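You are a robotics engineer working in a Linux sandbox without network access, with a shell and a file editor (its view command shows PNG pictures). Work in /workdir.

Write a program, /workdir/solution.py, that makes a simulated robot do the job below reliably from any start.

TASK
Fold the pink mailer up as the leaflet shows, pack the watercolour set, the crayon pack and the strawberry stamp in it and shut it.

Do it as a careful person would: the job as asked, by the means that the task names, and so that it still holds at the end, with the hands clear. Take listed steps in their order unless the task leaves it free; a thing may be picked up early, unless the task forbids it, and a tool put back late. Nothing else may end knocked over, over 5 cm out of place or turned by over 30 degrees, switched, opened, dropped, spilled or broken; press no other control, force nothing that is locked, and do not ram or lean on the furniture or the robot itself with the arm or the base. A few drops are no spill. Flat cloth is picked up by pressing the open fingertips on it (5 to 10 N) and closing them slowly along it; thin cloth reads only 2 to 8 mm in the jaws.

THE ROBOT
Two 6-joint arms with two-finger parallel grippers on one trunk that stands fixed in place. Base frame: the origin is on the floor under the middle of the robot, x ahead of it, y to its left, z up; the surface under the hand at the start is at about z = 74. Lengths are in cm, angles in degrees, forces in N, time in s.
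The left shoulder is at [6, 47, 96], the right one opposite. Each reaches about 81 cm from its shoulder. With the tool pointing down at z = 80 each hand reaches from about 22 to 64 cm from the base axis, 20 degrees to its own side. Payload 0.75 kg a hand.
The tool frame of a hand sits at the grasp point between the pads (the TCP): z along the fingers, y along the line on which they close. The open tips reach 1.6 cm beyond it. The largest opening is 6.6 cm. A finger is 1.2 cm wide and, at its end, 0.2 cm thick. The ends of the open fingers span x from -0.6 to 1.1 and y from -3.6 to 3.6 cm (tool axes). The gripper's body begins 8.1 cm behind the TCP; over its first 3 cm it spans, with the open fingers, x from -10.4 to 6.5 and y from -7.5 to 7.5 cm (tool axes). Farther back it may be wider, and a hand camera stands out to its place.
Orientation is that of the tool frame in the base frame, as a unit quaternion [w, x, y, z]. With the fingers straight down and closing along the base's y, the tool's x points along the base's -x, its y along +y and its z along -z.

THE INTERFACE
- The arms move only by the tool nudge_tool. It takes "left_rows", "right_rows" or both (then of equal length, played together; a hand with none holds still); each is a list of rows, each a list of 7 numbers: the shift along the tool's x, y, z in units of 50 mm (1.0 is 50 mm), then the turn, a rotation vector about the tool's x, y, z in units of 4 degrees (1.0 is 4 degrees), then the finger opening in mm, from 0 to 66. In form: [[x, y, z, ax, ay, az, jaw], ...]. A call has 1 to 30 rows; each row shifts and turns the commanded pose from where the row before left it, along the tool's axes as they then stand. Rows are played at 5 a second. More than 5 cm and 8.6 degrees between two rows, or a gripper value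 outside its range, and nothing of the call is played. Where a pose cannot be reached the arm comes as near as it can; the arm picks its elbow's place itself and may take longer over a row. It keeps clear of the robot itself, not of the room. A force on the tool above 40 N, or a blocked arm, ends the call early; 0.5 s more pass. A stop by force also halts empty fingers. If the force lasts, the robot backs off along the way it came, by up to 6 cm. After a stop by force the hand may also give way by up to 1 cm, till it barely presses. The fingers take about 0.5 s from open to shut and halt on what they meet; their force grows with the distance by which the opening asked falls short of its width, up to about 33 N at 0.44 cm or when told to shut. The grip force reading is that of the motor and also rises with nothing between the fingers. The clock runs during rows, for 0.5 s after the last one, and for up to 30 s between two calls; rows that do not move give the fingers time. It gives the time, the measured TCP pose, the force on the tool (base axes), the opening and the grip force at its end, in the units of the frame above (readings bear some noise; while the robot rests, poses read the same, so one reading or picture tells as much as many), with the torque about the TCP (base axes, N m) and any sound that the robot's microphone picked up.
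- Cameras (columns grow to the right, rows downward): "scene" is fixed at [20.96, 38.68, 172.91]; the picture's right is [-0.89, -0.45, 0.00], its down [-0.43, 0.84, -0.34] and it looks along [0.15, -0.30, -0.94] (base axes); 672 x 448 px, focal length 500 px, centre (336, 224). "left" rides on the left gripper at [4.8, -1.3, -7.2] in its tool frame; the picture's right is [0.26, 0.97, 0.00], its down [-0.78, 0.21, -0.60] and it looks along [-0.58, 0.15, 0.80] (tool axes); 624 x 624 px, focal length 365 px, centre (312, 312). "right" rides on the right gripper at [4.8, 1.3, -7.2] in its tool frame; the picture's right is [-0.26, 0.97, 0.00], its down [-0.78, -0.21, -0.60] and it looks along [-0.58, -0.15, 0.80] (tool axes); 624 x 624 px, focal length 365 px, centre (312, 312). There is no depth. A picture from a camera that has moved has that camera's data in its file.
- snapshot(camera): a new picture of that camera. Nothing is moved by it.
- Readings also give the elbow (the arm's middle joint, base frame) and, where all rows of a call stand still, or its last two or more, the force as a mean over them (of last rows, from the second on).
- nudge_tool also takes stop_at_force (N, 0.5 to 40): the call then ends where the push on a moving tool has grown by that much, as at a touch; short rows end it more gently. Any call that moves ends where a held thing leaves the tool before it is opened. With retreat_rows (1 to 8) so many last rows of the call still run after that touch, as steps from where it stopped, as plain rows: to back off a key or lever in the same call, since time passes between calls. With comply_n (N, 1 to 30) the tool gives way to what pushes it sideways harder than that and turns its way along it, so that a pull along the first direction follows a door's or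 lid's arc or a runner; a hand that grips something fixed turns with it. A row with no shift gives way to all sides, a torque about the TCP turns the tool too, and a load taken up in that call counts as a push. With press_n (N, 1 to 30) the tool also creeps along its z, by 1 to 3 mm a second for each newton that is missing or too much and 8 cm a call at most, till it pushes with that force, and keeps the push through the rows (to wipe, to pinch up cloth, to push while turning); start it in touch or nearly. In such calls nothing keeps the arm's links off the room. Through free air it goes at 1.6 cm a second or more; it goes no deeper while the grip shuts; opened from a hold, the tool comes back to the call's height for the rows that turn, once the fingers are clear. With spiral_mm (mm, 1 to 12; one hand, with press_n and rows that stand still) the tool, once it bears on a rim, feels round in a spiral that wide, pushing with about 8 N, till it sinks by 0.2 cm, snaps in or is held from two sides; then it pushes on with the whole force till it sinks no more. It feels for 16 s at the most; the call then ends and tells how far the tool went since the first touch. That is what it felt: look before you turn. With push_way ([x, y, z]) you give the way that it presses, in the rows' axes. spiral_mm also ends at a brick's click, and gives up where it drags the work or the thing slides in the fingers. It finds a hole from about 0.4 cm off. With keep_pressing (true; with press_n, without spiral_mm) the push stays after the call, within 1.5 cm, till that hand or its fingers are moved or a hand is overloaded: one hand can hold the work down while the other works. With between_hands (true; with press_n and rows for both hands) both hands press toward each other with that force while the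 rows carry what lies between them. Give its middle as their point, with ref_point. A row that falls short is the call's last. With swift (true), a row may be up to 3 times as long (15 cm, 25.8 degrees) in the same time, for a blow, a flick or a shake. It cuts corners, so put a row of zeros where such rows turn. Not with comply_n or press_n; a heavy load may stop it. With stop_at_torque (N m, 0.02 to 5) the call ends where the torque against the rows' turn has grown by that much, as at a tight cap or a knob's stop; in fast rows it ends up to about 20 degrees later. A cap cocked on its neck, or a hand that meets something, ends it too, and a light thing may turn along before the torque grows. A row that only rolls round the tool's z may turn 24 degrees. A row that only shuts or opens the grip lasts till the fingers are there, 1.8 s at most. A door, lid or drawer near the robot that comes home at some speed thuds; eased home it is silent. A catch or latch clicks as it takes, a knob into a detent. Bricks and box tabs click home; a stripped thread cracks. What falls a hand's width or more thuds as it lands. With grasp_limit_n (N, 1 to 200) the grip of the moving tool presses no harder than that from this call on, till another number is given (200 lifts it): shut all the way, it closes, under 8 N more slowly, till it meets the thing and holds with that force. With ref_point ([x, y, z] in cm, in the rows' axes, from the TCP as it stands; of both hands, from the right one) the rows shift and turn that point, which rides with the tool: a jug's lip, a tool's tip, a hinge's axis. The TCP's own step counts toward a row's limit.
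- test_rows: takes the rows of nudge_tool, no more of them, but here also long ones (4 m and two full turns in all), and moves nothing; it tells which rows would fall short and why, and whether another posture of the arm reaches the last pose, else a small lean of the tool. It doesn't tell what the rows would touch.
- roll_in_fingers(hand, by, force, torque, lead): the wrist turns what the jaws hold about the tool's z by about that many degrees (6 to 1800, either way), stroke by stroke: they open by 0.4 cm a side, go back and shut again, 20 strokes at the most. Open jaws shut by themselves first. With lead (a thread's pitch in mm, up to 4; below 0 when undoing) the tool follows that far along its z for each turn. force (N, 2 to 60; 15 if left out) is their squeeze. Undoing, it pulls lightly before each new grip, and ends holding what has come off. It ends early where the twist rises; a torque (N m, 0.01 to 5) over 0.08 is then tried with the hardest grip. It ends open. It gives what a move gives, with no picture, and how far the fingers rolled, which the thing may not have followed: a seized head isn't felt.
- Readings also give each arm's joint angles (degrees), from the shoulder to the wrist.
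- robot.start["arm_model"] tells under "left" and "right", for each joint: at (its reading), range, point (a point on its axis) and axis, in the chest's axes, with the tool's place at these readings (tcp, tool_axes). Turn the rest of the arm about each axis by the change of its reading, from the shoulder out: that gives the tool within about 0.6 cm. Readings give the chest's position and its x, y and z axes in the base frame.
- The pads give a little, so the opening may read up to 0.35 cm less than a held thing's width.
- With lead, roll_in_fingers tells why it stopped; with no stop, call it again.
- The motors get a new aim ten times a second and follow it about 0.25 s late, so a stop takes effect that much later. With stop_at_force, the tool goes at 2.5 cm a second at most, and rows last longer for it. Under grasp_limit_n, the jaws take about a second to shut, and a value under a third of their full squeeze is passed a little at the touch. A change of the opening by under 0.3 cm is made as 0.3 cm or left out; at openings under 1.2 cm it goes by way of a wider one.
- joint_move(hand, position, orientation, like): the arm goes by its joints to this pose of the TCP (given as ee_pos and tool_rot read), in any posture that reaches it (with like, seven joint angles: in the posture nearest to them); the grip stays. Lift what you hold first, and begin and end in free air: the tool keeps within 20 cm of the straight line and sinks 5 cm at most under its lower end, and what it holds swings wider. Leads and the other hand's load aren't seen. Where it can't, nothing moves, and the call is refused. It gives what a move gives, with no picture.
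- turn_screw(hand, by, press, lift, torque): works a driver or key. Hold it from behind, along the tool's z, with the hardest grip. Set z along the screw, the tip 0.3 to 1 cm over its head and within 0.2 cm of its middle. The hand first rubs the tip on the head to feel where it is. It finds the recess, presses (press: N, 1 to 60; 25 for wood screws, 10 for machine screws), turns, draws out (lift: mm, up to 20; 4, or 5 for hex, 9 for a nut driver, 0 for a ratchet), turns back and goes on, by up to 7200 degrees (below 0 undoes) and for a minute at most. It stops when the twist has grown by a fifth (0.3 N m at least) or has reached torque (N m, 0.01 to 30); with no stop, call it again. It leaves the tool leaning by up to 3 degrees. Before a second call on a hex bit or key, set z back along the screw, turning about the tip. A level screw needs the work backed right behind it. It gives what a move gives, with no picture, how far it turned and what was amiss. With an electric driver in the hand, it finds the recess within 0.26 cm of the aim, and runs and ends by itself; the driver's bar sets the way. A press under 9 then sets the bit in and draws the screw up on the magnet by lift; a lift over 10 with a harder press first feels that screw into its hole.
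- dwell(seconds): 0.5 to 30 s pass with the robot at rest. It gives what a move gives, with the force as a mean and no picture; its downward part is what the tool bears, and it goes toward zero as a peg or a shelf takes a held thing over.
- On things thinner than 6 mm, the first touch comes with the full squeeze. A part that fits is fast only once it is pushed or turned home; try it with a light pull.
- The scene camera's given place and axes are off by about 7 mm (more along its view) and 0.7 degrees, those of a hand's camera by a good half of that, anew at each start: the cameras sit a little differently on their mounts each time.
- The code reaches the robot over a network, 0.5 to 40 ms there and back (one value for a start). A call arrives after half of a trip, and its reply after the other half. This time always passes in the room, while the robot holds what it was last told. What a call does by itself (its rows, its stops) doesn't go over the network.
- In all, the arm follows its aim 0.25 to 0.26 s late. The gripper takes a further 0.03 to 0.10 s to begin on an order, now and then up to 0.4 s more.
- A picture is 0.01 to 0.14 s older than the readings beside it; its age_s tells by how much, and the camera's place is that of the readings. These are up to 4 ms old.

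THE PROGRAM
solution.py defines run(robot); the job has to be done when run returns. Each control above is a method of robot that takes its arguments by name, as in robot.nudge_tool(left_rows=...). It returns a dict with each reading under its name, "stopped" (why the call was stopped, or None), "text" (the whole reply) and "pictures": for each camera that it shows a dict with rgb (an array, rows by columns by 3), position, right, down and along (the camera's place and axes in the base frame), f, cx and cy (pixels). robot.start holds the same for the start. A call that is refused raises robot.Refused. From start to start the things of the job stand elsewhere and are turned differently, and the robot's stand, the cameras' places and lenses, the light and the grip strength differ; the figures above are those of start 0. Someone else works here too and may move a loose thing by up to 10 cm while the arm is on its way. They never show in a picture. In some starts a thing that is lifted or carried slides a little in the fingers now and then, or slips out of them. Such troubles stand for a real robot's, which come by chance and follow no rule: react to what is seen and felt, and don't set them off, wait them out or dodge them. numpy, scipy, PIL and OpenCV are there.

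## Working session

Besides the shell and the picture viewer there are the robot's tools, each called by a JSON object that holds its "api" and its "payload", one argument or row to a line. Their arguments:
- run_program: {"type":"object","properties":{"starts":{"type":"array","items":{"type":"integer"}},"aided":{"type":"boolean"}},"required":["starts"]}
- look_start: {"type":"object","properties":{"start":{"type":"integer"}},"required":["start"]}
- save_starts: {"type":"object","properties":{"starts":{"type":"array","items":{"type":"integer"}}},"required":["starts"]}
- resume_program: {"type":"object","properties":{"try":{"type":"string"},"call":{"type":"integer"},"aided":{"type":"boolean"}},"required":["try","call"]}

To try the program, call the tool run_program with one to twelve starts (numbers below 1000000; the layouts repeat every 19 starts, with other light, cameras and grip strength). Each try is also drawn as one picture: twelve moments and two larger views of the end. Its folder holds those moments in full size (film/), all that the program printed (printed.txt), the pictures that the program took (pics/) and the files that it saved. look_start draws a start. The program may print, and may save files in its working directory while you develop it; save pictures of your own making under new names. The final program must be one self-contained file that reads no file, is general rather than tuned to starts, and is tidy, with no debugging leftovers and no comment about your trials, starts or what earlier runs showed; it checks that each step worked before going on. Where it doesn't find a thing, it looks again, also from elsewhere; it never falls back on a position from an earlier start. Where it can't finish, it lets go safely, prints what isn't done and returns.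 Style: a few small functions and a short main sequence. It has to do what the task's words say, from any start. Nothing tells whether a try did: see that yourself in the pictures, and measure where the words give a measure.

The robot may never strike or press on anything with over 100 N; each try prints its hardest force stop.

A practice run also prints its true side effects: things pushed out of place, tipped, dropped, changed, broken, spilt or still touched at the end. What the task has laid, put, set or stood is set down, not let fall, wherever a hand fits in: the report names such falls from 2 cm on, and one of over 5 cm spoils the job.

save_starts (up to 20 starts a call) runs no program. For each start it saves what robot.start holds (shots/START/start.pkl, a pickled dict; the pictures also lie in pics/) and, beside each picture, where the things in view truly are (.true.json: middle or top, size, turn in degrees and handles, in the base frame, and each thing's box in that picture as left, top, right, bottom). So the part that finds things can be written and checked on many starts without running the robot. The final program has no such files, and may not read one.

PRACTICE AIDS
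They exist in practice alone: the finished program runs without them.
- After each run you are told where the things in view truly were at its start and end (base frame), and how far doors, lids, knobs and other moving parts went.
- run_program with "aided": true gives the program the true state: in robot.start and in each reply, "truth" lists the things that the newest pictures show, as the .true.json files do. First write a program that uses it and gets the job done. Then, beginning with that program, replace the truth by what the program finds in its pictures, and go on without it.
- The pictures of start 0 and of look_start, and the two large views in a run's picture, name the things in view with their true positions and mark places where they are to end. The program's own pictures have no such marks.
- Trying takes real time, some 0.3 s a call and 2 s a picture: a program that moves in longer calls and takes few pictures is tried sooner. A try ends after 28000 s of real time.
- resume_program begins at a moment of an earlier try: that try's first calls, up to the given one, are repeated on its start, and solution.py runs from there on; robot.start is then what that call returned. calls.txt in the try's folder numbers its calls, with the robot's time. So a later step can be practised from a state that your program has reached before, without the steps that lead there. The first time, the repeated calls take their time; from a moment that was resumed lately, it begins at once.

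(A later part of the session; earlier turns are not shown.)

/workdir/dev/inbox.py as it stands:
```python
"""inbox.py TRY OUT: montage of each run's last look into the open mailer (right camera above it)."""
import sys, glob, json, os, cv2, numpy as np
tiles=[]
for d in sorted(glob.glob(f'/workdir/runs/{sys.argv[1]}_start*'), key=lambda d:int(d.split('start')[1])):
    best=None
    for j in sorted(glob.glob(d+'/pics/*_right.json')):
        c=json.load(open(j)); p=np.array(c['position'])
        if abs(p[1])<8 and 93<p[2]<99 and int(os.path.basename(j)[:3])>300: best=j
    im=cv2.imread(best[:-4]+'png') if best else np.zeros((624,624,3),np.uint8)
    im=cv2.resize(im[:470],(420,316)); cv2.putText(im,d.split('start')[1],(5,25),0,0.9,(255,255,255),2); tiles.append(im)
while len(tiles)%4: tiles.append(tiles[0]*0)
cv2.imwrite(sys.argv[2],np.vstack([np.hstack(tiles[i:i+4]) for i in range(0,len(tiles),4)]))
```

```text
truly, at the start (base frame, cm): pink mailer middle [28.5, 3.6, 74.1], turned -68.0 degrees; watercolour set middle [32.0, -33.8, 75.7], turned -101.0 degrees; pink mailer inside top [28.8, 3.8, 74.3], turned -68.0 degrees; crayon pack middle [23.3, -32.4, 75.7], turned -96.0 degrees; strawberry stamp middle [40.7, -35.2, 75.8], turned -94.0 degrees; pink mailer right outer wall middle [33.9, -9.5, 74.1], turned to 0.0 degrees (shut 90.0, open 0.0); pink mailer right front ear middle [24.4, -12.6, 74.1], turned to -0.0 degrees (shut 90.0, open 0.0); pink mailer front wall middle [19.2, -0.2, 74.1], turned to 0.0 degrees (shut 90.0, open 0.0); pink mailer right wall top middle [35.3, -13.0, 74.1], turned to 0.0 degrees (shut 90.0, open 0.0); prize board middle [32.0, -33.8, 74.4], turned -99.0 degrees; pink mailer right back ear middle [42.8, -5.1, 74.1],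 turned to 0.0 degrees (shut 90.0, open 0.0); pink mailer right inner wall middle [36.7, -16.4, 74.1], turned to 0.0 degrees (shut 90.0, open 0.0); pink mailer back wall middle [37.8, 7.5, 74.1], turned to -0.0 degrees (shut 90.0, open 0.0); pink mailer left outer wall middle [23.1, 16.8, 74.1], turned to 0.0 degrees (shut 90.0, open 0.0); pink mailer right lid wing middle [51.7, -0.1, 74.1], turned to 0.0 degrees (shut 90.0, open 0.0); pink mailer lid middle [46.9, 11.2, 74.1], turned to 0.0 degrees (shut 90.0, open 0.0)
truly, at the end (base frame, cm): prize board middle [32.0, -33.8, 74.4], turned -99.0 degrees; pink mailer right wall top middle [39.8, -10.4, 80.9], turned to 93.2 degrees (shut 90.0, open 0.0); pink mailer left wall top middle [38.6, 10.6, 80.9], turned to 94.1 degrees (shut 90.0, open 0.0); pink mailer right outer wall middle [39.9, -10.7, 77.6], turned to 89.6 degrees (shut 90.0, open 0.0); pink mailer left outer wall middle [38.6, 11.0, 77.6], turned to 89.6 degrees (shut 90.0, open 0.0); pink mailer right inner wall middle [39.8, -10.0, 77.6], turned to 86.2 degrees (shut 90.0, open 0.0); pink mailer right lid wing middle [39.8, -9.3, 78.2], turned to 95.0 degrees (shut 90.0, open 0.0); pink mailer left inner wall middle [38.7, 10.3, 77.6], turned to 85.3 degrees (shut 90.0, open 0.0); pink mailer left lid wing middle [38.7, 9.7, 78.2], turned to 93.6 degrees (shut 90.0, open 0.0)
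truly, parts that move: pink mailer right outer wall turns from 90 (shut) to 0 (open) degrees: 0 at the start, -1.6 to 90.6 on the way, 89.6 at the end; pink mailer right front ear turns from 90 (shut) to 0 (open) degrees: -0 at the start, -48.1 to 144 on the way, 89.6 at the end; pink mailer front wall turns from 90 (shut) to 0 (open) degrees: 0 at the start, 0 to 152.1 on the way, 89.2 at the end; pink mailer right wall top turns from 90 (shut) to 0 (open) degrees: 0 at the start, -0.9 to 97.9 on the way, 93.2 at the end; pink mailer right back ear turns from 90 (shut) to 0 (open) degrees: 0 at the start, -4.6 to 141 on the way, 89.6 at the end; pink mailer right inner wall turns from 90 (shut) to 0 (open) degrees: 0 at the start, 0 to 109.4 on the way, 86.2 at the end; pink mailer back wall turns from 90 (shut) to 0 (open) degrees: -0 at the start, -0 to 91.1 on the way, 91.1 at the end; pink mailer left outer wall turns from 90 (shut) to 0 (open) degrees: 0 at the start, -0.1 to 90.4 on the way, 89.6 at the end
The mailer is folded, packed and shut.

start 204: the program ran to its end; ended at 1219 s after 462 calls; force stops 0; side effects: none; picture: runs/117_start204/film.png
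truly, at the start (base frame, cm): pink mailer middle [29.1, 3.0, 74.1], turned -109.0 degrees; watercolour set middle [39.3, -29.3, 75.7], turned -90.0 degrees; pink mailer inside top [29.5, 2.9, 74.3], turned -109.0 degrees; crayon pack middle [30.5, -29.6, 75.7], turned -85.0 degrees; strawberry stamp middle [48.1, -29.0, 75.8], turned -83.0 degrees; prize board middle [39.3, -29.3, 74.4], turned -88.0 degrees; pink mailer back wall middle [38.6, -0.3, 74.1], turned to -0.0 degrees (shut 90.0, open 0.0); pink mailer front wall middle [19.7, 6.3, 74.1], turned to 0.0 degrees (shut 90.0, open 0.0); pink mailer right outer wall middle [24.4, -10.5, 74.1], turned to 0.0 degrees (shut 90.0, open 0.0); pink mailer right back ear middle [34.0, -13.0, 74.1], turned to 0.0 degrees (shut 90.0, open 0.0); pink mailer right front ear middle [15.3, -6.5, 74.1], turned to -0.0 degrees (shut 90.0, open 0.0); pink mailer right wall top middle [23.2, -14.0, 74.1], turned to 0.0 degrees (shut 90.0, open 0.0); pink mailer left outer wall middle [33.8, 16.4, 74.1], turned to 0.0 degrees (shut 90.0, open 0.0); pink mailer left back ear middle [43.0, 12.4, 74.1], turned to 0.0 degrees (shut 90.0, open 0.0); pink mailer right inner wall middle [21.9, -17.5, 74.1], turned to 0.0 degrees (shut 90.0, open 0.0); pink mailer left front ear middle [24.2, 19.0, 74.1], turned to -0.0 degrees (shut 90.0, open 0.0)
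truly, at the end (base frame, cm): prize board middle [39.3, -29.3, 74.4], turned -88.0 degrees; pink mailer right wall top middle [38.7, -11.0, 80.9], turned to 93.7 degrees (shut 90.0, open 0.0); pink mailer left wall top middle [37.4, 10.0, 80.9], turned to 94.8 degrees (shut 90.0, open 0.0); pink mailer right outer wall middle [38.7, -11.3, 77.6], turned to 89.6 degrees (shut 90.0, open 0.0); pink mailer right lid wing middle [38.4, -10.0, 79.0], turned to 94.4 degrees (shut 90.0, open 0.0); pink mailer left outer wall middle [37.4, 10.3, 77.6], turned to 89.6 degrees (shut 90.0, open 0.0); pink mailer left lid wing middle [37.2, 8.9, 79.0], turned to 95.0 degrees (shut 90.0, open 0.0)
truly, parts that move: pink mailer back wall turns from 90 (shut) to 0 (open) degrees: -0 at the start, -0.1 to 91.1 on the way, 91.1 at the end; pink mailer front wall turns from 90 (shut) to 0 (open) degrees: 0 at the start, 0 to 150 on the way, 89.6 at the end; pink mailer right outer wall turns from 90 (shut) to 0 (open) degrees: 0 at the start, -0.7 to 90.4 on the way, 89.6 at the end; pink mailer right back ear turns from 90 (shut) to 0 (open) degrees: 0 at the start, -2.8 to 140.2 on the way, 89.6 at the end; pink mailer right front ear turns from 90 (shut) to 0 (open) degrees: -0 at the start, -40.1 to 143.8 on the way, 89.6 at the end; pink mailer right wall top turns from 90 (shut) to 0 (open) degrees: 0 at the start, -1 to 98.1 on the way, 93.7 at the end; pink mailer left outer wall turns from 90 (shut) to 0 (open) degrees: 0 at the start, 0 to 90.3 on the way, 89.6 at the end; pink mailer left back ear turns from 90 (shut) to 0 (open) degrees: 0 at the start, -2.8 to 143.2 on the way, 89.6 at the end
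The mailer is folded, packed and shut.

start 205: the program ran to its end; ended at 1236 s after 468 calls; force stops 0; side effects: none; picture: runs/117_start205/film.png
truly, at the start (base frame, cm): pink mailer middle [28.7, 10.1, 74.1], turned -115.0 degrees; watercolour set middle [43.6, -28.3, 75.7], turned -104.0 degrees; pink mailer inside top [29.1, 9.9, 74.3], turned -115.0 degrees; crayon pack middle [35.0, -26.5, 75.7], turned -99.0 degrees; strawberry stamp middle [52.2, -30.1, 75.8], turned -97.0 degrees; prize board middle [43.6, -28.3, 74.4], turned -102.0 degrees; pink mailer right outer wall middle [22.8, -2.8, 74.1], turned to 0.0 degrees (shut 90.0, open 0.0); pink mailer right back ear middle [32.1, -6.3, 74.1], turned to 0.0 degrees (shut 90.0, open 0.0); pink mailer back wall middle [37.9, 5.9, 74.1], turned to -0.0 degrees (shut 90.0, open 0.0); pink mailer right wall top middle [21.2, -6.2, 74.1], turned to 0.0 degrees (shut 90.0, open 0.0); pink mailer right lid wing middle [41.8, -9.5, 74.1], turned to 0.0 degrees (shut 90.0, open 0.0); pink mailer right inner wall middle [19.6, -9.6, 74.1], turned to 0.0 degrees (shut 90.0, open 0.0); pink mailer front wall middle [19.7, 14.3, 74.1], turned to 0.0 degrees (shut 90.0, open 0.0); pink mailer lid middle [46.8, 1.7, 74.1], turned to 0.0 degrees (shut 90.0, open 0.0); pink mailer left back ear middle [43.4, 18.2, 74.1], turned to 0.0 degrees (shut 90.0, open 0.0); pink mailer left outer wall middle [34.7, 23.0, 74.1], turned to 0.0 degrees (shut 90.0, open 0.0)
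truly, at the end (base frame, cm): prize board middle [43.6, -28.3, 74.4], turned -102.0 degrees; pink mailer right wall top middle [39.5, -10.1, 80.9], turned to 94.0 degrees (shut 90.0, open 0.0); pink mailer left wall top middle [37.6, 10.8, 80.9], turned to 94.4 degrees (shut 90.0, open 0.0); pink mailer right outer wall middle [39.5, -10.5, 77.6], turned to 89.6 degrees (shut 90.0, open 0.0); pink mailer left outer wall middle [37.6, 11.2, 77.6], turned to 89.6 degrees (shut 90.0, open 0.0); pink mailer right inner wall middle [39.5, -9.7, 77.6], turned to 85.4 degrees (shut 90.0, open 0.0); pink mailer left inner wall middle [37.6, 10.4, 77.5], turned to 85.0 degrees (shut 90.0, open 0.0); pink mailer left lid wing middle [37.7, 9.9, 78.2], turned to 92.9 degrees (shut 90.0, open 0.0); pink mailer right lid wing middle [39.4, -9.0, 78.2], turned to 96.4 degrees (shut 90.0, open 0.0)
truly, parts that move: pink mailer right outer wall turns from 90 (shut) to 0 (open) degrees: 0 at the start, -3.1 to 90.7 on the way, 89.6 at the end; pink mailer right back ear turns from 90 (shut) to 0 (open) degrees: 0 at the start, -4.6 to 145 on the way, 89.6 at the end; pink mailer back wall turns from 90 (shut) to 0 (open) degrees: -0 at the start, -0 to 91.1 on the way, 91.1 at the end; pink mailer right wall top turns from 90 (shut) to 0 (open) degrees: 0 at the start, -1 to 99.1 on the way, 94 at the end; pink mailer right lid wing turns from 90 (shut) to 0 (open) degrees: 0 at the start, -2.8 to 166.7 on the way, 96.4 at the end; pink mailer right inner wall turns from 90 (shut) to 0 (open) degrees: 0 at the start, 0 to 108.8 on the way, 85.4 at the end; pink mailer front wall turns from 90 (shut) to 0 (open) degrees: 0 at the start, 0 to 152.2 on the way, 89.2 at the end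; pink mailer lid turns from 90 (shut) to 0 (open) degrees: 0 at the start, -14.7 to 90.9 on the way, 90.9 at the end
The mailer is folded, packed and shut.

start 206: the program ran to its end; ended at 1211 s after 461 calls; force stops 0; side effects: none; picture: runs/117_start206/film.png
truly, at the start (base frame, cm): pink mailer middle [29.3, 2.2, 74.2], turned -76.0 degrees; watercolour set middle [35.6, -26.6, 75.7], turned -94.0 degrees; pink mailer inside top [29.7, 2.3, 74.3], turned -76.0 degrees; crayon pack middle [26.8, -26.2, 75.8], turned -89.0 degrees; strawberry stamp middle [44.4, -27.0, 75.8], turned -87.0 degrees; prize board middle [35.6, -26.6, 74.5], turned -92.0 degrees; pink mailer right inner wall middle [34.5, -18.8, 74.1], turned to -0.0 degrees (shut 90.0, open 0.0); pink mailer right wall top middle [33.6, -15.2, 74.2], turned to -0.0 degrees (shut 90.0, open 0.0); pink mailer front wall middle [19.6, -0.1, 74.1], turned to 0.0 degrees (shut 90.0, open 0.0); pink mailer right outer wall middle [32.7, -11.6, 74.2], turned to 0.0 degrees (shut 90.0, open 0.0); pink mailer right front ear middle [22.9, -13.2, 74.1], turned to -0.0 degrees (shut 90.0, open 0.0); pink mailer back wall middle [39.1, 4.6, 74.2], turned to -0.0 degrees (shut 90.0, open 0.0); pink mailer right back ear middle [42.2, -8.5, 74.2], turned to -0.0 degrees (shut 90.0, open 0.0); pink mailer left outer wall middle [26.0, 16.1, 74.2], turned to -0.0 degrees (shut 90.0, open 0.0); pink mailer left front ear middle [16.5, 13.0, 74.1], turned to 0.0 degrees (shut 90.0, open 0.0); pink mailer left back ear middle [35.8, 17.7, 74.2], turned to 0.0 degrees (shut 90.0, open 0.0)
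truly, at the end (base frame, cm): pink mailer middle [38.1, -0.2, 74.1], turned -86.0 degrees; prize board middle [36.0, -25.7, 74.4], turned -96.0 degrees; pink mailer right wall top middle [38.9, -10.6, 80.9], turned to 94.2 degrees (shut 90.0, open 0.0); pink mailer left wall top middle [37.3, 10.3, 80.9], turned to 94.2 degrees (shut 90.0, open 0.0); pink mailer right outer wall middle [38.9, -11.0, 77.6], turned to 89.6 degrees (shut 90.0, open 0.0); pink mailer right inner wall middle [38.9, -10.3, 77.5], turned to 85.2 degrees (shut 90.0, open 0.0); pink mailer right lid wing middle [38.8, -9.6, 78.2], turned to 94.4 degrees (shut 90.0, open 0.0); pink mailer left outer wall middle [37.3, 10.7, 77.6], turned to 89.6 degrees (shut 90.0, open 0.0); pink mailer left inner wall middle [37.3, 10.0, 77.5], turned to 85.2 degrees (shut 90.0, open 0.0); pink mailer left lid wing middle [37.4, 9.4, 78.2], turned to 92.6 degrees (shut 90.0, open 0.0)
truly, parts that move: pink mailer right inner wall turns from 90 (shut) to 0 (open) degrees: -0 at the start, -0 to 109.4 on the way, 85.2 at the end; pink mailer right wall top turns from 90 (shut) to 0 (open) degrees: -0 at the start, -1 to 98.9 on the way, 94.2 at the end; pink mailer front wall turns from 90 (shut) to 0 (open) degrees: 0 at the start, 0 to 152.9 on the way, 89.2 at the end; pink mailer right outer wall turns from 90 (shut) to 0 (open) degrees: 0 at the start, -1.9 to 91.1 on the way, 89.6 at the end; pink mailer right front ear turns from 90 (shut) to 0 (open) degrees: -0 at the start, -50.8 to 143.4 on the way, 89.6 at the end; pink mailer back wall turns from 90 (shut) to 0 (open) degrees: -0 at the start, -0 to 91.1 on the way, 91.1 at the end; pink mailer right back ear turns from 90 (shut) to 0 (open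) degrees: -0 at the start, -5.4 to 143.5 on the way, 89.6 at the end; pink mailer left outer wall turns from 90 (shut) to 0 (open) degrees: -0 at the start, -0.1 to 90.4 on the way, 89.6 at the end
The mailer is folded, packed and shut.

start 207: the program ran to its end; ended at 1228 s after 463 calls; force stops 0; side effects: none; picture: runs/117_start207/film.png
truly, at the start (base frame, cm): pink mailer middle [32.9, 12.6, 74.1], turned -81.0 degrees; watercolour set middle [39.8, -30.0, 75.7], turned 59.0 degrees; pink mailer inside top [33.3, 12.7, 74.3], turned -81.0 degrees; crayon pack middle [47.5, -34.3, 75.7], turned 64.0 degrees; strawberry stamp middle [32.2, -25.7, 75.8], turned 66.0 degrees; prize board middle [39.8, -30.0, 74.4], turned 61.0 degrees; pink mailer right front ear middle [25.3, -2.3, 74.1], turned to -0.0 degrees (shut 90.0, open 0.0); pink mailer front wall middle [23.0, 11.0, 74.1], turned to 0.0 degrees (shut 90.0, open 0.0); pink mailer right outer wall middle [35.2, -1.4, 74.1], turned to 0.0 degrees (shut 90.0, open 0.0); pink mailer right wall top middle [35.8, -5.1, 74.1], turned to 0.0 degrees (shut 90.0, open 0.0); pink mailer right inner wall middle [36.4, -8.8, 74.1], turned to 0.0 degrees (shut 90.0, open 0.0); pink mailer right back ear middle [44.9, 0.9, 74.1], turned to 0.0 degrees (shut 90.0, open 0.0); pink mailer back wall middle [42.9, 14.2, 74.1], turned to -0.0 degrees (shut 90.0, open 0.0); pink mailer left front ear middle [21.0, 24.4, 74.1], turned to -0.0 degrees (shut 90.0, open 0.0); pink mailer left outer wall middle [30.7, 26.7, 74.1], turned to 0.0 degrees (shut 90.0, open 0.0); pink mailer left wall top middle [30.1, 30.4, 74.1], turned to 0.0 degrees (shut 90.0, open 0.0)
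truly, at the end (base frame, cm): prize board middle [39.8, -30.0, 74.4], turned 61.0 degrees; pink mailer right wall top middle [38.7, -10.9, 80.9], turned to 93.2 degrees (shut 90.0, open 0.0); pink mailer left wall top middle [37.8, 10.1, 80.9], turned to 93.8 degrees (shut 90.0, open 0.0); pink mailer right outer wall middle [38.8, -11.2, 77.6], turned to 89.6 degrees (shut 90.0, open 0.0); pink mailer right inner wall middle [38.7, -10.5, 77.6], turned to 86.2 degrees (shut 90.0, open 0.0); pink mailer right lid wing middle [38.7, -9.9, 78.2], turned to 94.3 degrees (shut 90.0, open 0.0); pink mailer left outer wall middle [37.7, 10.5, 77.6], turned to 89.6 degrees (shut 90.0, open 0.0); pink mailer left inner wall middle [37.8, 9.8, 77.6], turned to 85.5 degrees (shut 90.0, open 0.0); pink mailer left lid wing middle [37.8, 9.2, 78.2], turned to 93.9 degrees (shut 90.0, open 0.0)
truly, parts that move: pink mailer right front ear turns from 90 (shut) to 0 (open) degrees: -0 at the start, -33.9 to 143.8 on the way, 89.6 at the end; pink mailer front wall turns from 90 (shut) to 0 (open) degrees: 0 at the start, 0 to 148.6 on the way, 89.2 at the end; pink mailer right outer wall turns from 90 (shut) to 0 (open) degrees: 0 at the start, -1.9 to 90.6 on the way, 89.6 at the end; pink mailer right wall top turns from 90 (shut) to 0 (open) degrees: 0 at the start, -0.9 to 98.1 on the way, 93.2 at the end; pink mailer right inner wall turns from 90 (shut) to 0 (open) degrees: 0 at the start, 0 to 109.6 on the way, 86.2 at the end; pink mailer right back ear turns from 90 (shut) to 0 (open) degrees: 0 at the start, -3.1 to 137.3 on the way, 89.6 at the end; pink mailer back wall turns from 90 (shut) to 0 (open) degrees: -0 at the start, -0 to 91.1 on the way, 91.1 at the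 end; pink mailer left front ear turns from 90 (shut) to 0 (open) degrees: -0 at the start, -33.9 to 142.8 on the way, 89.6 at the end
The mailer is folded, packed and shut.

start 208: the program ran to its end; ended at 1226 s after 469 calls; force stops 0; side effects: none; picture: runs/117_start208/film.png
truly, at the start (base frame, cm): pink mailer middle [37.6, 9.4, 74.1], turned -54.0 degrees; watercolour set middle [42.2, -26.1, 75.7], turned -67.0 degrees; pink mailer inside top [37.9, 9.7, 74.3], turned -54.0 degrees; crayon pack middle [34.2, -29.8, 75.7], turned -62.0 degrees; strawberry stamp middle [50.2, -22.4, 75.8], turned -60.0 degrees; prize board middle [42.2, -26.1, 74.4], turned -65.0 degrees; pink mailer front wall middle [29.6, 3.5, 74.1], turned to 0.0 degrees (shut 90.0, open 0.0); pink mailer back wall middle [45.7, 15.4, 74.1], turned to -0.0 degrees (shut 90.0, open 0.0); pink mailer right outer wall middle [46.1, -2.0, 74.1], turned to 0.0 degrees (shut 90.0, open 0.0); pink mailer right front ear middle [37.7, -7.3, 74.1], turned to -0.0 degrees (shut 90.0, open 0.0); pink mailer left outer wall middle [29.1, 20.9, 74.1], turned to 0.0 degrees (shut 90.0, open 0.0); pink mailer left front ear middle [21.6, 14.4, 74.1], turned to -0.0 degrees (shut 90.0, open 0.0); pink mailer right wall top middle [48.3, -5.0, 74.1], turned to 0.0 degrees (shut 90.0, open 0.0); pink mailer right back ear middle [53.6, 4.5, 74.1], turned to 0.0 degrees (shut 90.0, open 0.0); pink mailer left wall top middle [26.9, 23.9, 74.1], turned to 0.0 degrees (shut 90.0, open 0.0); pink mailer left back ear middle [37.6, 26.2, 74.1], turned to 0.0 degrees (shut 90.0, open 0.0)
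truly, at the end (base frame, cm): prize board middle [42.2, -26.1, 74.4], turned -65.0 degrees; pink mailer right wall top middle [39.3, -10.6, 80.9], turned to 94.4 degrees (shut 90.0, open 0.0); pink mailer left wall top middle [38.0, 10.4, 80.9], turned to 94.8 degrees (shut 90.0, open 0.0); pink mailer right outer wall middle [39.3, -10.9, 77.6], turned to 89.6 degrees (shut 90.0, open 0.0); pink mailer right inner wall middle [39.3, -10.2, 77.5], turned to 85.0 degrees (shut 90.0, open 0.0); pink mailer left outer wall middle [38.0, 10.7, 77.6], turned to 89.6 degrees (shut 90.0, open 0.0); pink mailer right lid wing middle [39.2, -9.6, 78.2], turned to 93.4 degrees (shut 90.0, open 0.0); pink mailer left inner wall middle [38.0, 10.0, 77.5], turned to 84.6 degrees (shut 90.0, open 0.0); pink mailer left lid wing middle [38.0, 9.5, 78.2], turned to 92.9 degrees (shut 90.0, open 0.0)
truly, parts that move: pink mailer front wall turns from 90 (shut) to 0 (open) degrees: 0 at the start, 0 to 148.6 on the way, 89.2 at the end; pink mailer back wall turns from 90 (shut) to 0 (open) degrees: -0 at the start, -0 to 91.1 on the way, 91.1 at the end; pink mailer right outer wall turns from 90 (shut) to 0 (open) degrees: 0 at the start, -2.3 to 90.8 on the way, 89.6 at the end; pink mailer right front ear turns from 90 (shut) to 0 (open) degrees: -0 at the start, -34.2 to 142.1 on the way, 89.6 at the end; pink mailer left outer wall turns from 90 (shut) to 0 (open) degrees: 0 at the start, -0.8 to 90.4 on the way, 89.6 at the end; pink mailer left front ear turns from 90 (shut) to 0 (open) degrees: -0 at the start, -34.2 to 146.9 on the way, 89.6 at the end; pink mailer right wall top turns from 90 (shut) to 0 (open) degrees: 0 at the start, -1 to 99.5 on the way, 94.4 at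 the end; pink mailer right back ear turns from 90 (shut) to 0 (open) degrees: 0 at the start, -3.3 to 142.7 on the way, 89.6 at the end
The mailer is folded, packed and shut.

start 209: the program ran to its end; ended at 1312 s after 503 calls; force stops 2, the hardest at 40 N; side effects: none; picture: runs/117_start209/film.png
truly, at the start (base frame, cm): pink mailer middle [28.8, 18.9, 74.1], turned -97.0 degrees; watercolour set middle [45.3, -25.5, 75.7], turned 64.0 degrees; pink mailer inside top [29.2, 18.8, 74.3], turned -97.0 degrees; crayon pack middle [53.4, -29.1, 75.7], turned 69.0 degrees; strawberry stamp middle [37.3, -21.9, 75.8], turned 71.0 degrees; pink mailer back wall middle [38.8, 17.6, 74.1], turned to -0.0 degrees (shut 90.0, open 0.0); pink mailer right back ear middle [37.0, 4.3, 74.1], turned to 0.0 degrees (shut 90.0, open 0.0); pink mailer lid middle [48.6, 16.4, 74.1], turned to 0.0 degrees (shut 90.0, open 0.0); pink mailer right lid wing middle [47.2, 4.2, 74.1], turned to 0.0 degrees (shut 90.0, open 0.0); pink mailer right outer wall middle [27.1, 4.7, 74.1], turned to 0.0 degrees (shut 90.0, open 0.0); pink mailer right wall top middle [26.6, 1.0, 74.1], turned to 0.0 degrees (shut 90.0, open 0.0); pink mailer left back ear middle [40.3, 31.1, 74.1], turned to 0.0 degrees (shut 90.0, open 0.0); pink mailer tuck flap middle [58.1, 15.3, 74.1], turned to -0.0 degrees (shut 90.0, open 0.0); pink mailer left lid wing middle [50.2, 28.6, 74.1], turned to 0.0 degrees (shut 90.0, open 0.0); pink mailer right inner wall middle [26.2, -2.6, 74.1], turned to 0.0 degrees (shut 90.0, open 0.0); pink mailer front wall middle [18.9, 20.1, 74.1], turned to 0.0 degrees (shut 90.0, open 0.0)
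truly, at the end (base frame, cm): prize board middle [45.2, -25.5, 74.4], turned 66.0 degrees; pink mailer right wall top middle [39.7, -10.1, 80.9], turned to 92.7 degrees (shut 90.0, open 0.0); pink mailer left wall top middle [38.1, 10.8, 80.9], turned to 94.7 degrees (shut 90.0, open 0.0); pink mailer right outer wall middle [39.7, -10.5, 77.6], turned to 89.6 degrees (shut 90.0, open 0.0); pink mailer right inner wall middle [39.7, -9.8, 77.6], turned to 86.7 degrees (shut 90.0, open 0.0); pink mailer right lid wing middle [39.6, -9.3, 78.2], turned to 91.3 degrees (shut 90.0, open 0.0); pink mailer left outer wall middle [38.1, 11.2, 77.6], turned to 89.6 degrees (shut 90.0, open 0.0); pink mailer left inner wall middle [38.1, 10.4, 77.5], turned to 84.6 degrees (shut 90.0, open 0.0); pink mailer left lid wing middle [38.2, 9.9, 78.2], turned to 93.4 degrees (shut 90.0, open 0.0)
truly, parts that move: pink mailer back wall turns from 90 (shut) to 0 (open) degrees: -0 at the start, -0 to 91.1 on the way, 91.1 at the end; pink mailer right back ear turns from 90 (shut) to 0 (open) degrees: 0 at the start, -5.5 to 142.4 on the way, 90 at the end; pink mailer lid turns from 90 (shut) to 0 (open) degrees: 0 at the start, -13.9 to 90.9 on the way, 90.9 at the end; pink mailer right lid wing turns from 90 (shut) to 0 (open) degrees: 0 at the start, -3.3 to 166.2 on the way, 91.3 at the end; pink mailer right outer wall turns from 90 (shut) to 0 (open) degrees: 0 at the start, -5.9 to 90.9 on the way, 89.6 at the end; pink mailer right wall top turns from 90 (shut) to 0 (open) degrees: 0 at the start, -0.9 to 99.1 on the way, 92.7 at the end; pink mailer left back ear turns from 90 (shut) to 0 (open) degrees: 0 at the start, -5.5 to 138.4 on the way, 89.6 at the end; pink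 mailer tuck flap turns from 90 (shut) to 0 (open) degrees: -0 at the start, -0 to 115.2 on the way, 88.7 at the end
Starting over: stopped in row 7 (right hand): the force on the tool passed its limit at 40 N (the readings are from after the stop); the commanded pose is now the measured one
Starting over: stopped in row 8 (left hand): the force on the tool passed its limit at 40 N (the readings are from after the stop); the commanded pose is now the measured one
The mailer is folded, packed and shut.

start 210: the program ran to its end; ended at 1275 s after 479 calls; force stops 0; side effects: none; picture: runs/117_start210/film.png
truly, at the start (base frame, cm): pink mailer middle [37.8, 14.6, 74.1], turned -66.0 degrees; watercolour set middle [57.0, -29.6, 75.7], turned 93.0 degrees; pink mailer inside top [38.2, 14.8, 74.3], turned -66.0 degrees; crayon pack middle [65.7, -28.8, 75.7], turned 98.0 degrees; strawberry stamp middle [48.2, -30.4, 75.8], turned 100.0 degrees; pink mailer back wall middle [47.0, 18.6, 74.1], turned to -0.0 degrees (shut 90.0, open 0.0); pink mailer front wall middle [28.6, 10.6, 74.1], turned to 0.0 degrees (shut 90.0, open 0.0); pink mailer right outer wall middle [43.5, 1.5, 74.1], turned to 0.0 degrees (shut 90.0, open 0.0); pink mailer right back ear middle [52.3, 6.2, 74.1], turned to 0.0 degrees (shut 90.0, open 0.0); pink mailer right front ear middle [34.1, -1.7, 74.1], turned to -0.0 degrees (shut 90.0, open 0.0); pink mailer right wall top middle [45.0, -1.9, 74.1], turned to 0.0 degrees (shut 90.0, open 0.0); pink mailer left outer wall middle [32.1, 27.7, 74.1], turned to 0.0 degrees (shut 90.0, open 0.0); pink mailer left back ear middle [41.5, 30.9, 74.1], turned to 0.0 degrees (shut 90.0, open 0.0); pink mailer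 right inner wall middle [46.4, -5.3, 74.1], turned to 0.0 degrees (shut 90.0, open 0.0); pink mailer left front ear middle [23.3, 23.0, 74.1], turned to -0.0 degrees (shut 90.0, open 0.0); pink mailer lid middle [56.1, 22.6, 74.1], turned to 0.0 degrees (shut 90.0, open 0.0)
truly, at the end (base frame, cm): prize board middle [57.0, -29.6, 74.4], turned 95.0 degrees; pink mailer right wall top middle [38.4, -10.7, 80.9], turned to 93.4 degrees (shut 90.0, open 0.0); pink mailer left wall top middle [37.6, 10.3, 80.9], turned to 94.2 degrees (shut 90.0, open 0.0); pink mailer right outer wall middle [38.4, -11.0, 77.6], turned to 89.6 degrees (shut 90.0, open 0.0); pink mailer left outer wall middle [37.6, 10.6, 77.6], turned to 89.6 degrees (shut 90.0, open 0.0); pink mailer right inner wall middle [38.4, -10.3, 77.6], turned to 85.9 degrees (shut 90.0, open 0.0); pink mailer right lid wing middle [38.3, -9.7, 78.2], turned to 95.0 degrees (shut 90.0, open 0.0); pink mailer left inner wall middle [37.6, 9.9, 77.5], turned to 85.2 degrees (shut 90.0, open 0.0); pink mailer left lid wing middle [37.6, 9.3, 78.2], turned to 94.9 degrees (shut 90.0, open 0.0)
truly, parts that move: pink mailer back wall turns from 90 (shut) to 0 (open) degrees: -0 at the start, -0 to 91.1 on the way, 91.1 at the end; pink mailer front wall turns from 90 (shut) to 0 (open) degrees: 0 at the start, 0 to 154.1 on the way, 89.2 at the end; pink mailer right outer wall turns from 90 (shut) to 0 (open) degrees: 0 at the start, -2.4 to 90.4 on the way, 89.6 at the end; pink mailer right back ear turns from 90 (shut) to 0 (open) degrees: 0 at the start, -5.1 to 141.6 on the way, 89.6 at the end; pink mailer right front ear turns from 90 (shut) to 0 (open) degrees: -0 at the start, -55 to 145.5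 on the way, 89.6 at the end; pink mailer right wall top turns from 90 (shut) to 0 (open) degrees: 0 at the start, -0.7 to 99.4 on the way, 93.4 at the end; pink mailer left outer wall turns from 90 (shut) to 0 (open) degrees: 0 at the start, -0.1 to 90.4 on the way, 89.6 at the end; pink mailer left back ear turns from 90 (shut) to 0 (open) degrees: 0 at the start, -5.1 to 143.3 on the way, 89.6 at the end
The mailer is folded, packed and shut.

start 211: the program ran to its end; ended at 1233 s after 472 calls; force stops 0; side effects: none; picture: runs/117_start211/film.png
truly, at the start (base frame, cm): pink mailer middle [32.1, 14.5, 74.1], turned -81.0 degrees; watercolour set middle [49.9, -26.8, 75.7], turned -75.0 degrees; pink mailer inside top [32.5, 14.5, 74.3], turned -81.0 degrees; crayon pack middle [41.5, -29.5, 75.7], turned -70.0 degrees; strawberry stamp middle [58.3, -24.2, 75.8], turned -68.0 degrees; pink mailer back wall middle [42.1, 16.0, 74.1], turned to -0.0 degrees (shut 90.0, open 0.0); pink mailer right outer wall middle [34.3, 0.4, 74.1], turned to 0.0 degrees (shut 90.0, open 0.0); pink mailer front wall middle [22.2, 13.0, 74.1], turned to 0.0 degrees (shut 90.0, open 0.0); pink mailer right back ear middle [44.0, 2.6, 74.1], turned to 0.0 degrees (shut 90.0, open 0.0); pink mailer right wall top middle [34.8, -3.3, 74.1], turned to 0.0 degrees (shut 90.0, open 0.0); pink mailer right front ear middle [24.4, -0.4, 74.1], turned to -0.0 degrees (shut 90.0, open 0.0); pink mailer left outer wall middle [30.0, 28.6, 74.1], turned to 0.0 degrees (shut 90.0, open 0.0); pink mailer right inner wall middle [35.4, -6.9, 74.1], turned to 0.0 degrees (shut 90.0, open 0.0); pink mailer left back ear middle [39.9, 29.3, 74.1], turned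 to 0.0 degrees (shut 90.0, open 0.0); pink mailer lid middle [51.9, 17.5, 74.1], turned to 0.0 degrees (shut 90.0, open 0.0); pink mailer left front ear middle [20.3, 26.3, 74.1], turned to -0.0 degrees (shut 90.0, open 0.0)
truly, at the end (base frame, cm): prize board middle [49.9, -26.8, 74.4], turned -73.0 degrees; pink mailer left wall top middle [37.7, 10.7, 80.9], turned to 94.2 degrees (shut 90.0, open 0.0); pink mailer right wall top middle [39.4, -10.3, 80.9], turned to 93.7 degrees (shut 90.0, open 0.0); pink mailer left outer wall middle [37.7, 11.0, 77.6], turned to 89.6 degrees (shut 90.0, open 0.0); pink mailer right outer wall middle [39.4, -10.6, 77.6], turned to 89.6 degrees (shut 90.0, open 0.0); pink mailer left inner wall middle [37.7, 10.3, 77.5], turned to 85.1 degrees (shut 90.0, open 0.0); pink mailer left lid wing middle [37.8, 9.7, 78.2], turned to 94.7 degrees (shut 90.0, open 0.0); pink mailer right inner wall middle [39.3, -9.9, 77.6], turned to 85.7 degrees (shut 90.0, open 0.0); pink mailer right lid wing middle [39.3, -9.4, 78.2], turned to 92.1 degrees (shut 90.0, open 0.0)
truly, parts that move: pink mailer back wall turns from 90 (shut) to 0 (open) degrees: -0 at the start, -0.1 to 91.1 on the way, 91.1 at the end; pink mailer right outer wall turns from 90 (shut) to 0 (open) degrees: 0 at the start, -0.9 to 90.5 on the way, 89.6 at the end; pink mailer front wall turns from 90 (shut) to 0 (open) degrees: 0 at the start, 0 to 149.8 on the way, 89.2 at the end; pink mailer right back ear turns from 90 (shut) to 0 (open) degrees: 0 at the start, -4.9 to 141.7 on the way, 89.6 at the end; pink mailer right wall top turns from 90 (shut) to 0 (open) degrees: 0 at the start, -1.1 to 99.4 on the way, 93.7 at the end; pink mailer right front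 ear turns from 90 (shut) to 0 (open) degrees: -0 at the start, -39.4 to 142.4 on the way, 89.6 at the end; pink mailer left outer wall turns from 90 (shut) to 0 (open) degrees: 0 at the start, -0.4 to 90.4 on the way, 89.6 at the end; pink mailer right inner wall turns from 90 (shut) to 0 (open) degrees: 0 at the start, 0 to 107 on the way, 85.7 at the end
The mailer is folded, packed and shut.
```

```bash
cd /workdir && ls runs/117_start204 && cat runs/117_start204/printed.txt | tail -40 && cat src/g_shut.py && cat src/h_main.py
```

```text
calls.txt
film
film.png
pics
printed.txt
solution.py
The mailer is folded, packed and shut.


# ---------------------------------------------------------------- shutting

def crease_tuck(rig, arm, mailer, angle=112):
    """Pinch the tuck flap from the side and roll it over."""
    def grip(turned, jaw=SHUT):
        return mailer.but({"tuck": turned}).pinch("tuck", (29.1, 8.3 * arm.side), level(-100 * arm.side), Z * arm.side, jaw)

    start, rest = mailer.state["tuck"], 0.52 * angle
    bear_down(rig, rig.other(arm), mailer)
    rig.approach({arm: [grip(start, 50).backed(12), grip(start, 50).backed(5)]})
    rig.move({arm: [grip(start, 50), *[grip(start)] * 3]})
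    rig.move({arm: [grip(turned) for turned in np.linspace(start, angle, 9)]})
    rig.wait(2)
    rig.move({arm: [grip(turned) for turned in np.linspace(angle, rest, 4)] + [grip(rest, 40), grip(rest, 40).backed(10)]})
    mailer.state["tuck"] = rest


def fold_wing(rig, arm, mailer, angle=168):
    """Push a wing round with the front finger till the jaws squeeze it against the lid."""
    s = arm.side

    def push(turned, off=0.15):
        turn, shift = mailer.but({**dict.fromkeys(PLACE, 0), ("wing", s): turned}).placements()["wing", s]
        point = shift + turn @ vec(18.8, 14 * s, -off * (turned < 140)) - TABLE * Z
        return mailer.touch(point, leaning(-90 * s, 78), -X * s, np.interp(turned, (110, 180), (OPEN, 5)), s)

    start = np.clip(mailer.state["wing", s] - 10, 0, 70)
    bear_down(rig, rig.other(arm), mailer)
    rig.approach({arm: [push(start, 2).backed(12), push(start, 2).backed(4)]})
    rig.move({arm: [push(start, 2)] + [push(turned) for turned in np.linspace(start, angle, 14)]}, 0.7)
    rig.wait(4)
    rig.move({arm: [push(turned) for turned in np.linspace(angle, 80, 7)] + [push(80).backed(10)]})
    mailer.state["wing", s] = 92


def close_lid(rig, arm, mailer):
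    """Squeeze the corner of lid and tuck flap from the side, lead the flap in behind the front wall and press the lid home."""
    s, inward = arm.side, -arm.side * mailer.frame()[1][:, 1]

    def corner(lid, tuck, off=0.0, load=0.0):
        placed = mailer.but({"lid": lid, "tuck": tuck}).placements()
        on_flap, apex, on_lid = (placed[name][1] + placed[name][0] @ vec(u, 7.3 * s, 0)
                                 for name, u in (("tuck", 29.5), ("lid", 26.15), ("lid", 22.8)))
        into = unit(on_flap + on_lid - 2 * apex)
        tool = axes(cos(23) * inward + sin(23) * into, (on_flap - on_lid) * s)
        return Pose((on_flap + on_lid) / 2 - off * into - tool @ vec(-0.35, 0, 1.6), tool,
                    min(10 * np.linalg.norm(on_flap - on_lid), OPEN), -load * Z)

    def on_top(height, load=0):
        return mailer.touch((-2.5, 7.3 * s, height), leaning(-90 * s, 58), -X * s, OPEN, -s, (0, 0, -load))

    lid, tuck = mailer.state["lid"], mailer.state["tuck"]
    let_go(rig, rig.other(arm))
    rig.approach({arm: [corner(lid, tuck, 2).backed(8), corner(lid, tuck, 1.5)]})
    rig.move({arm: [corner(lid, tuck), corner(lid, 80, 0, 1.5), corner(lid + 3, 100, 0, 3), corner(lid + 8, 118, 0, 3)]}, 0.4)
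    truth(rig, "wrapped", None); where(rig, mailer, rig.reply.get("right_finger_force"), arm)  #DEV
    rig.move({arm: [corner(angle, 118, 0, 2.5) for angle in np.linspace(lid + 8, 50, 6)]}, 0.6)
    truth(rig, "over", None); where(rig, mailer, rig.reply.get("right_finger_force"), arm)  #DEV
    rig.move({arm: [corner(angle, 118, 0, 2.5)._replace(jaw=27) for angle in (50, 50, 50, 60, 72)]}, 0.5, grasp_limit_n=6)
    truth(rig, "in", None); where(rig, mailer, "", arm)  #DEV
    if arm.pose()[0][2] > arm.goal().p[2] + 1:
        rig.move({arm: [corner(60, 100), corner(40, 80), corner(20, 60, 1.5)]}, grasp_limit_n=200)
        raise Trouble("the tuck flap has met the front wall")
    rig.move({arm: [on_top(9.2, 1.5)]}, 0.4, grasp_limit_n=200)
    truth(rig, "taken", None); where(rig, mailer, "", arm)  #DEV
    rig.move({arm: [on_top(7.1, 2), on_top(7, 7)]}, 0.4)
    rig.wait(8)
    truth(rig, "pressed", None); where(rig, mailer, "", arm)  #DEV
    rig.move({arm: [on_top(7.3), on_top(10), on_top(16).backed(8)]})
    mailer.state.update(lid=90, tuck=90)


# ---------------------------------------------------------------- the job

EAR_IN = 62
# Places (x, y, yaw) of the mailer at which both hands reach what they need.
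FOR_WING, FOR_WALLS, FOR_RIGHT, FOR_LEFT = (28.5, 12.5, -6), (41, 12.5, -1), (35, 11.5, -6), (42, 0.5, 15)
FOR_PACKING, FOR_LID = (32, 0, 25), (39, 0, 0)

# Where, with which hand, what to do, and how far which creases have to stay folded after it.
FOLDING = (
    (FOR_WING, "left", pry_wing, {("wing", 1): 38}),
    (FOR_WING, "left", start_back_wall, {"back": 28}),
    (FOR_WALLS, "left", pry_front_wall, {"front": 12}),
    (FOR_WALLS, "left", push_front_wall, {"front": 74}),
    (FOR_WALLS, "left", swing_back_wall, {"back": 70}),
    (FOR_WALLS, "left", turn_ears, {("front ear", 1): EAR_IN, ("back ear", 1): EAR_IN}),
    (FOR_WALLS, "right", turn_ears, {("front ear", -1): EAR_IN, ("back ear", -1): EAR_IN}),
    (FOR_RIGHT, "right", kink_flap, {("inner", -1): 11}),
    (FOR_RIGHT, "right", lift_flap, {("outer", -1): 18}),
    (FOR_RIGHT, "right", roll_side, {("outer", -1): 80, ("inner", -1): 80, ("tabs", -1): 2}),
    (FOR_LEFT, "left", kink_flap, {("inner", 1): 11}),
    (FOR_LEFT, "left", lift_flap, {("outer", 1): 18}),
    (FOR_LEFT, "left", roll_side, {("outer", 1): 80, ("inner", 1): 80, ("tabs", 1): 2}))
SHUTTING = (
    (FOR_LID, "left", fold_wing, {("wing", 1): 84}),
    (FOR_LID, "right", crease_tuck, {"tuck": 45}),
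    (FOR_LID, "right", fold_wing, {("wing", -1): 84}),
    (FOR_LID, "right", close_lid, {"lid": 84}))


def fold(rig, mailer, place, hand, action, wanted):
    """Do one step of the leaflet, again if need be, till the cameras show that it holds."""
    arm = getattr(rig, hand)
    rig.left.vigour = rig.right.vigour = 1.0
    for tries in range(5):
        if all(mailer.state[name] >= angle for name, angle in wanted.items()):
            return
        if tries == 4:
            raise Trouble(f"{action.__name__.replace('_', ' ')} with the {hand} hand doesn't work")
        with attempt(rig):
            bring(rig, mailer, place)
            back_off(rig, arm)
            action(rig, arm, mailer)
            park(rig, arm)
        look(rig, mailer, *wanted)


def run(robot):
    rig, left_to_do = Rig(robot), "folding, packing and shutting"
    try:
        mailer = get_ready(rig)
        for step in FOLDING:
            fold(rig, mailer, *step)
        left_to_do = "packing and shutting"
        for thing in THINGS:
            pack(rig, mailer, thing)
        left_to_do = "shutting"
        for step in SHUTTING:
            fold(rig, mailer, *step)
        print("The mailer is folded, packed and shut.")
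    except (Trouble, robot.Refused, ValueError) as trouble:
        print(f"Not done: {left_to_do}, because {trouble}")
    with suppress(Trouble, robot.Refused):
        let_go(rig, *rig.arms)
```

View /workdir/runs/117_start204/film.png

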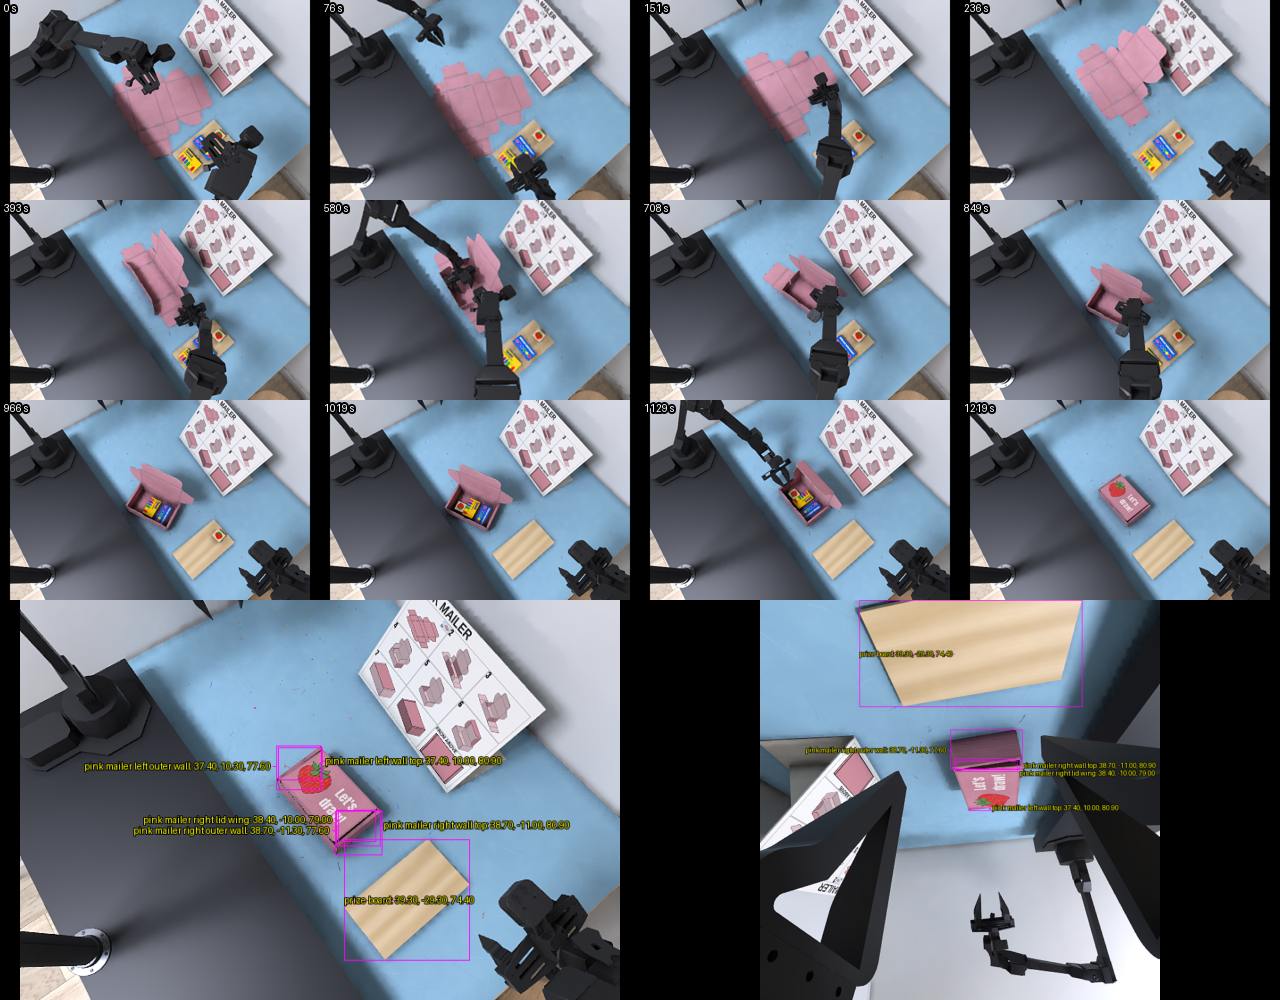

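```bash
cd /workdir && ls runs/117_start204/pics | tail -30 && tail -25 runs/117_start204/calls.txt | cut -c1-260 && ls runs/117_start204/film && python3 dev/inbox.py 117 /tmp/m.png
```

```text
437_right.json
437_right.png
441_scene.json
441_scene.png
442_left.json
442_left.png
443_right.json
443_right.png
449_scene.json
449_scene.png
450_left.json
450_left.png
464_scene.json
464_scene.png
465_left.json
465_left.png
479_scene.json
479_scene.png
480_right.json
480_right.png
490_scene.json
490_scene.png
491_right.json
491_right.png
506_scene.json
506_scene.png
507_left.json
507_left.png
508_right.json
508_right.png
438 1145.5 s nudge_tool
439 1146.8 s nudge_tool
440 1151.3 s dwell
441 1156.0 s nudge_tool
442 1162.6 s nudge_tool
443 1163.7 s nudge_tool
444 1163.7 s snapshot
445 1163.7 s snapshot
446 1169.2 s nudge_tool
447 1171.7 s nudge_tool
448 1178.2 s nudge_tool
449 1181.0 s nudge_tool
450 1182.7 s nudge_tool
451 1186.6 s nudge_tool
452 1190.3 s nudge_tool
453 1193.5 s nudge_tool
454 1196.0 s nudge_tool
455 1198.1 s nudge_tool
456 1206.6 s dwell
457 1211.0 s nudge_tool
458 1217.5 s nudge_tool
459 1218.8 s nudge_tool
460 1218.8 s snapshot
461 1218.8 s snapshot
462 1218.8 s snapshot
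00_0s.png
01_76s.png
02_151s.png
03_236s.png
04_393s.png
05_580s.png
06_708s.png
07_849s.png
08_966s.png
09_1019s.png
10_1129s.png
11_1219s.png
```

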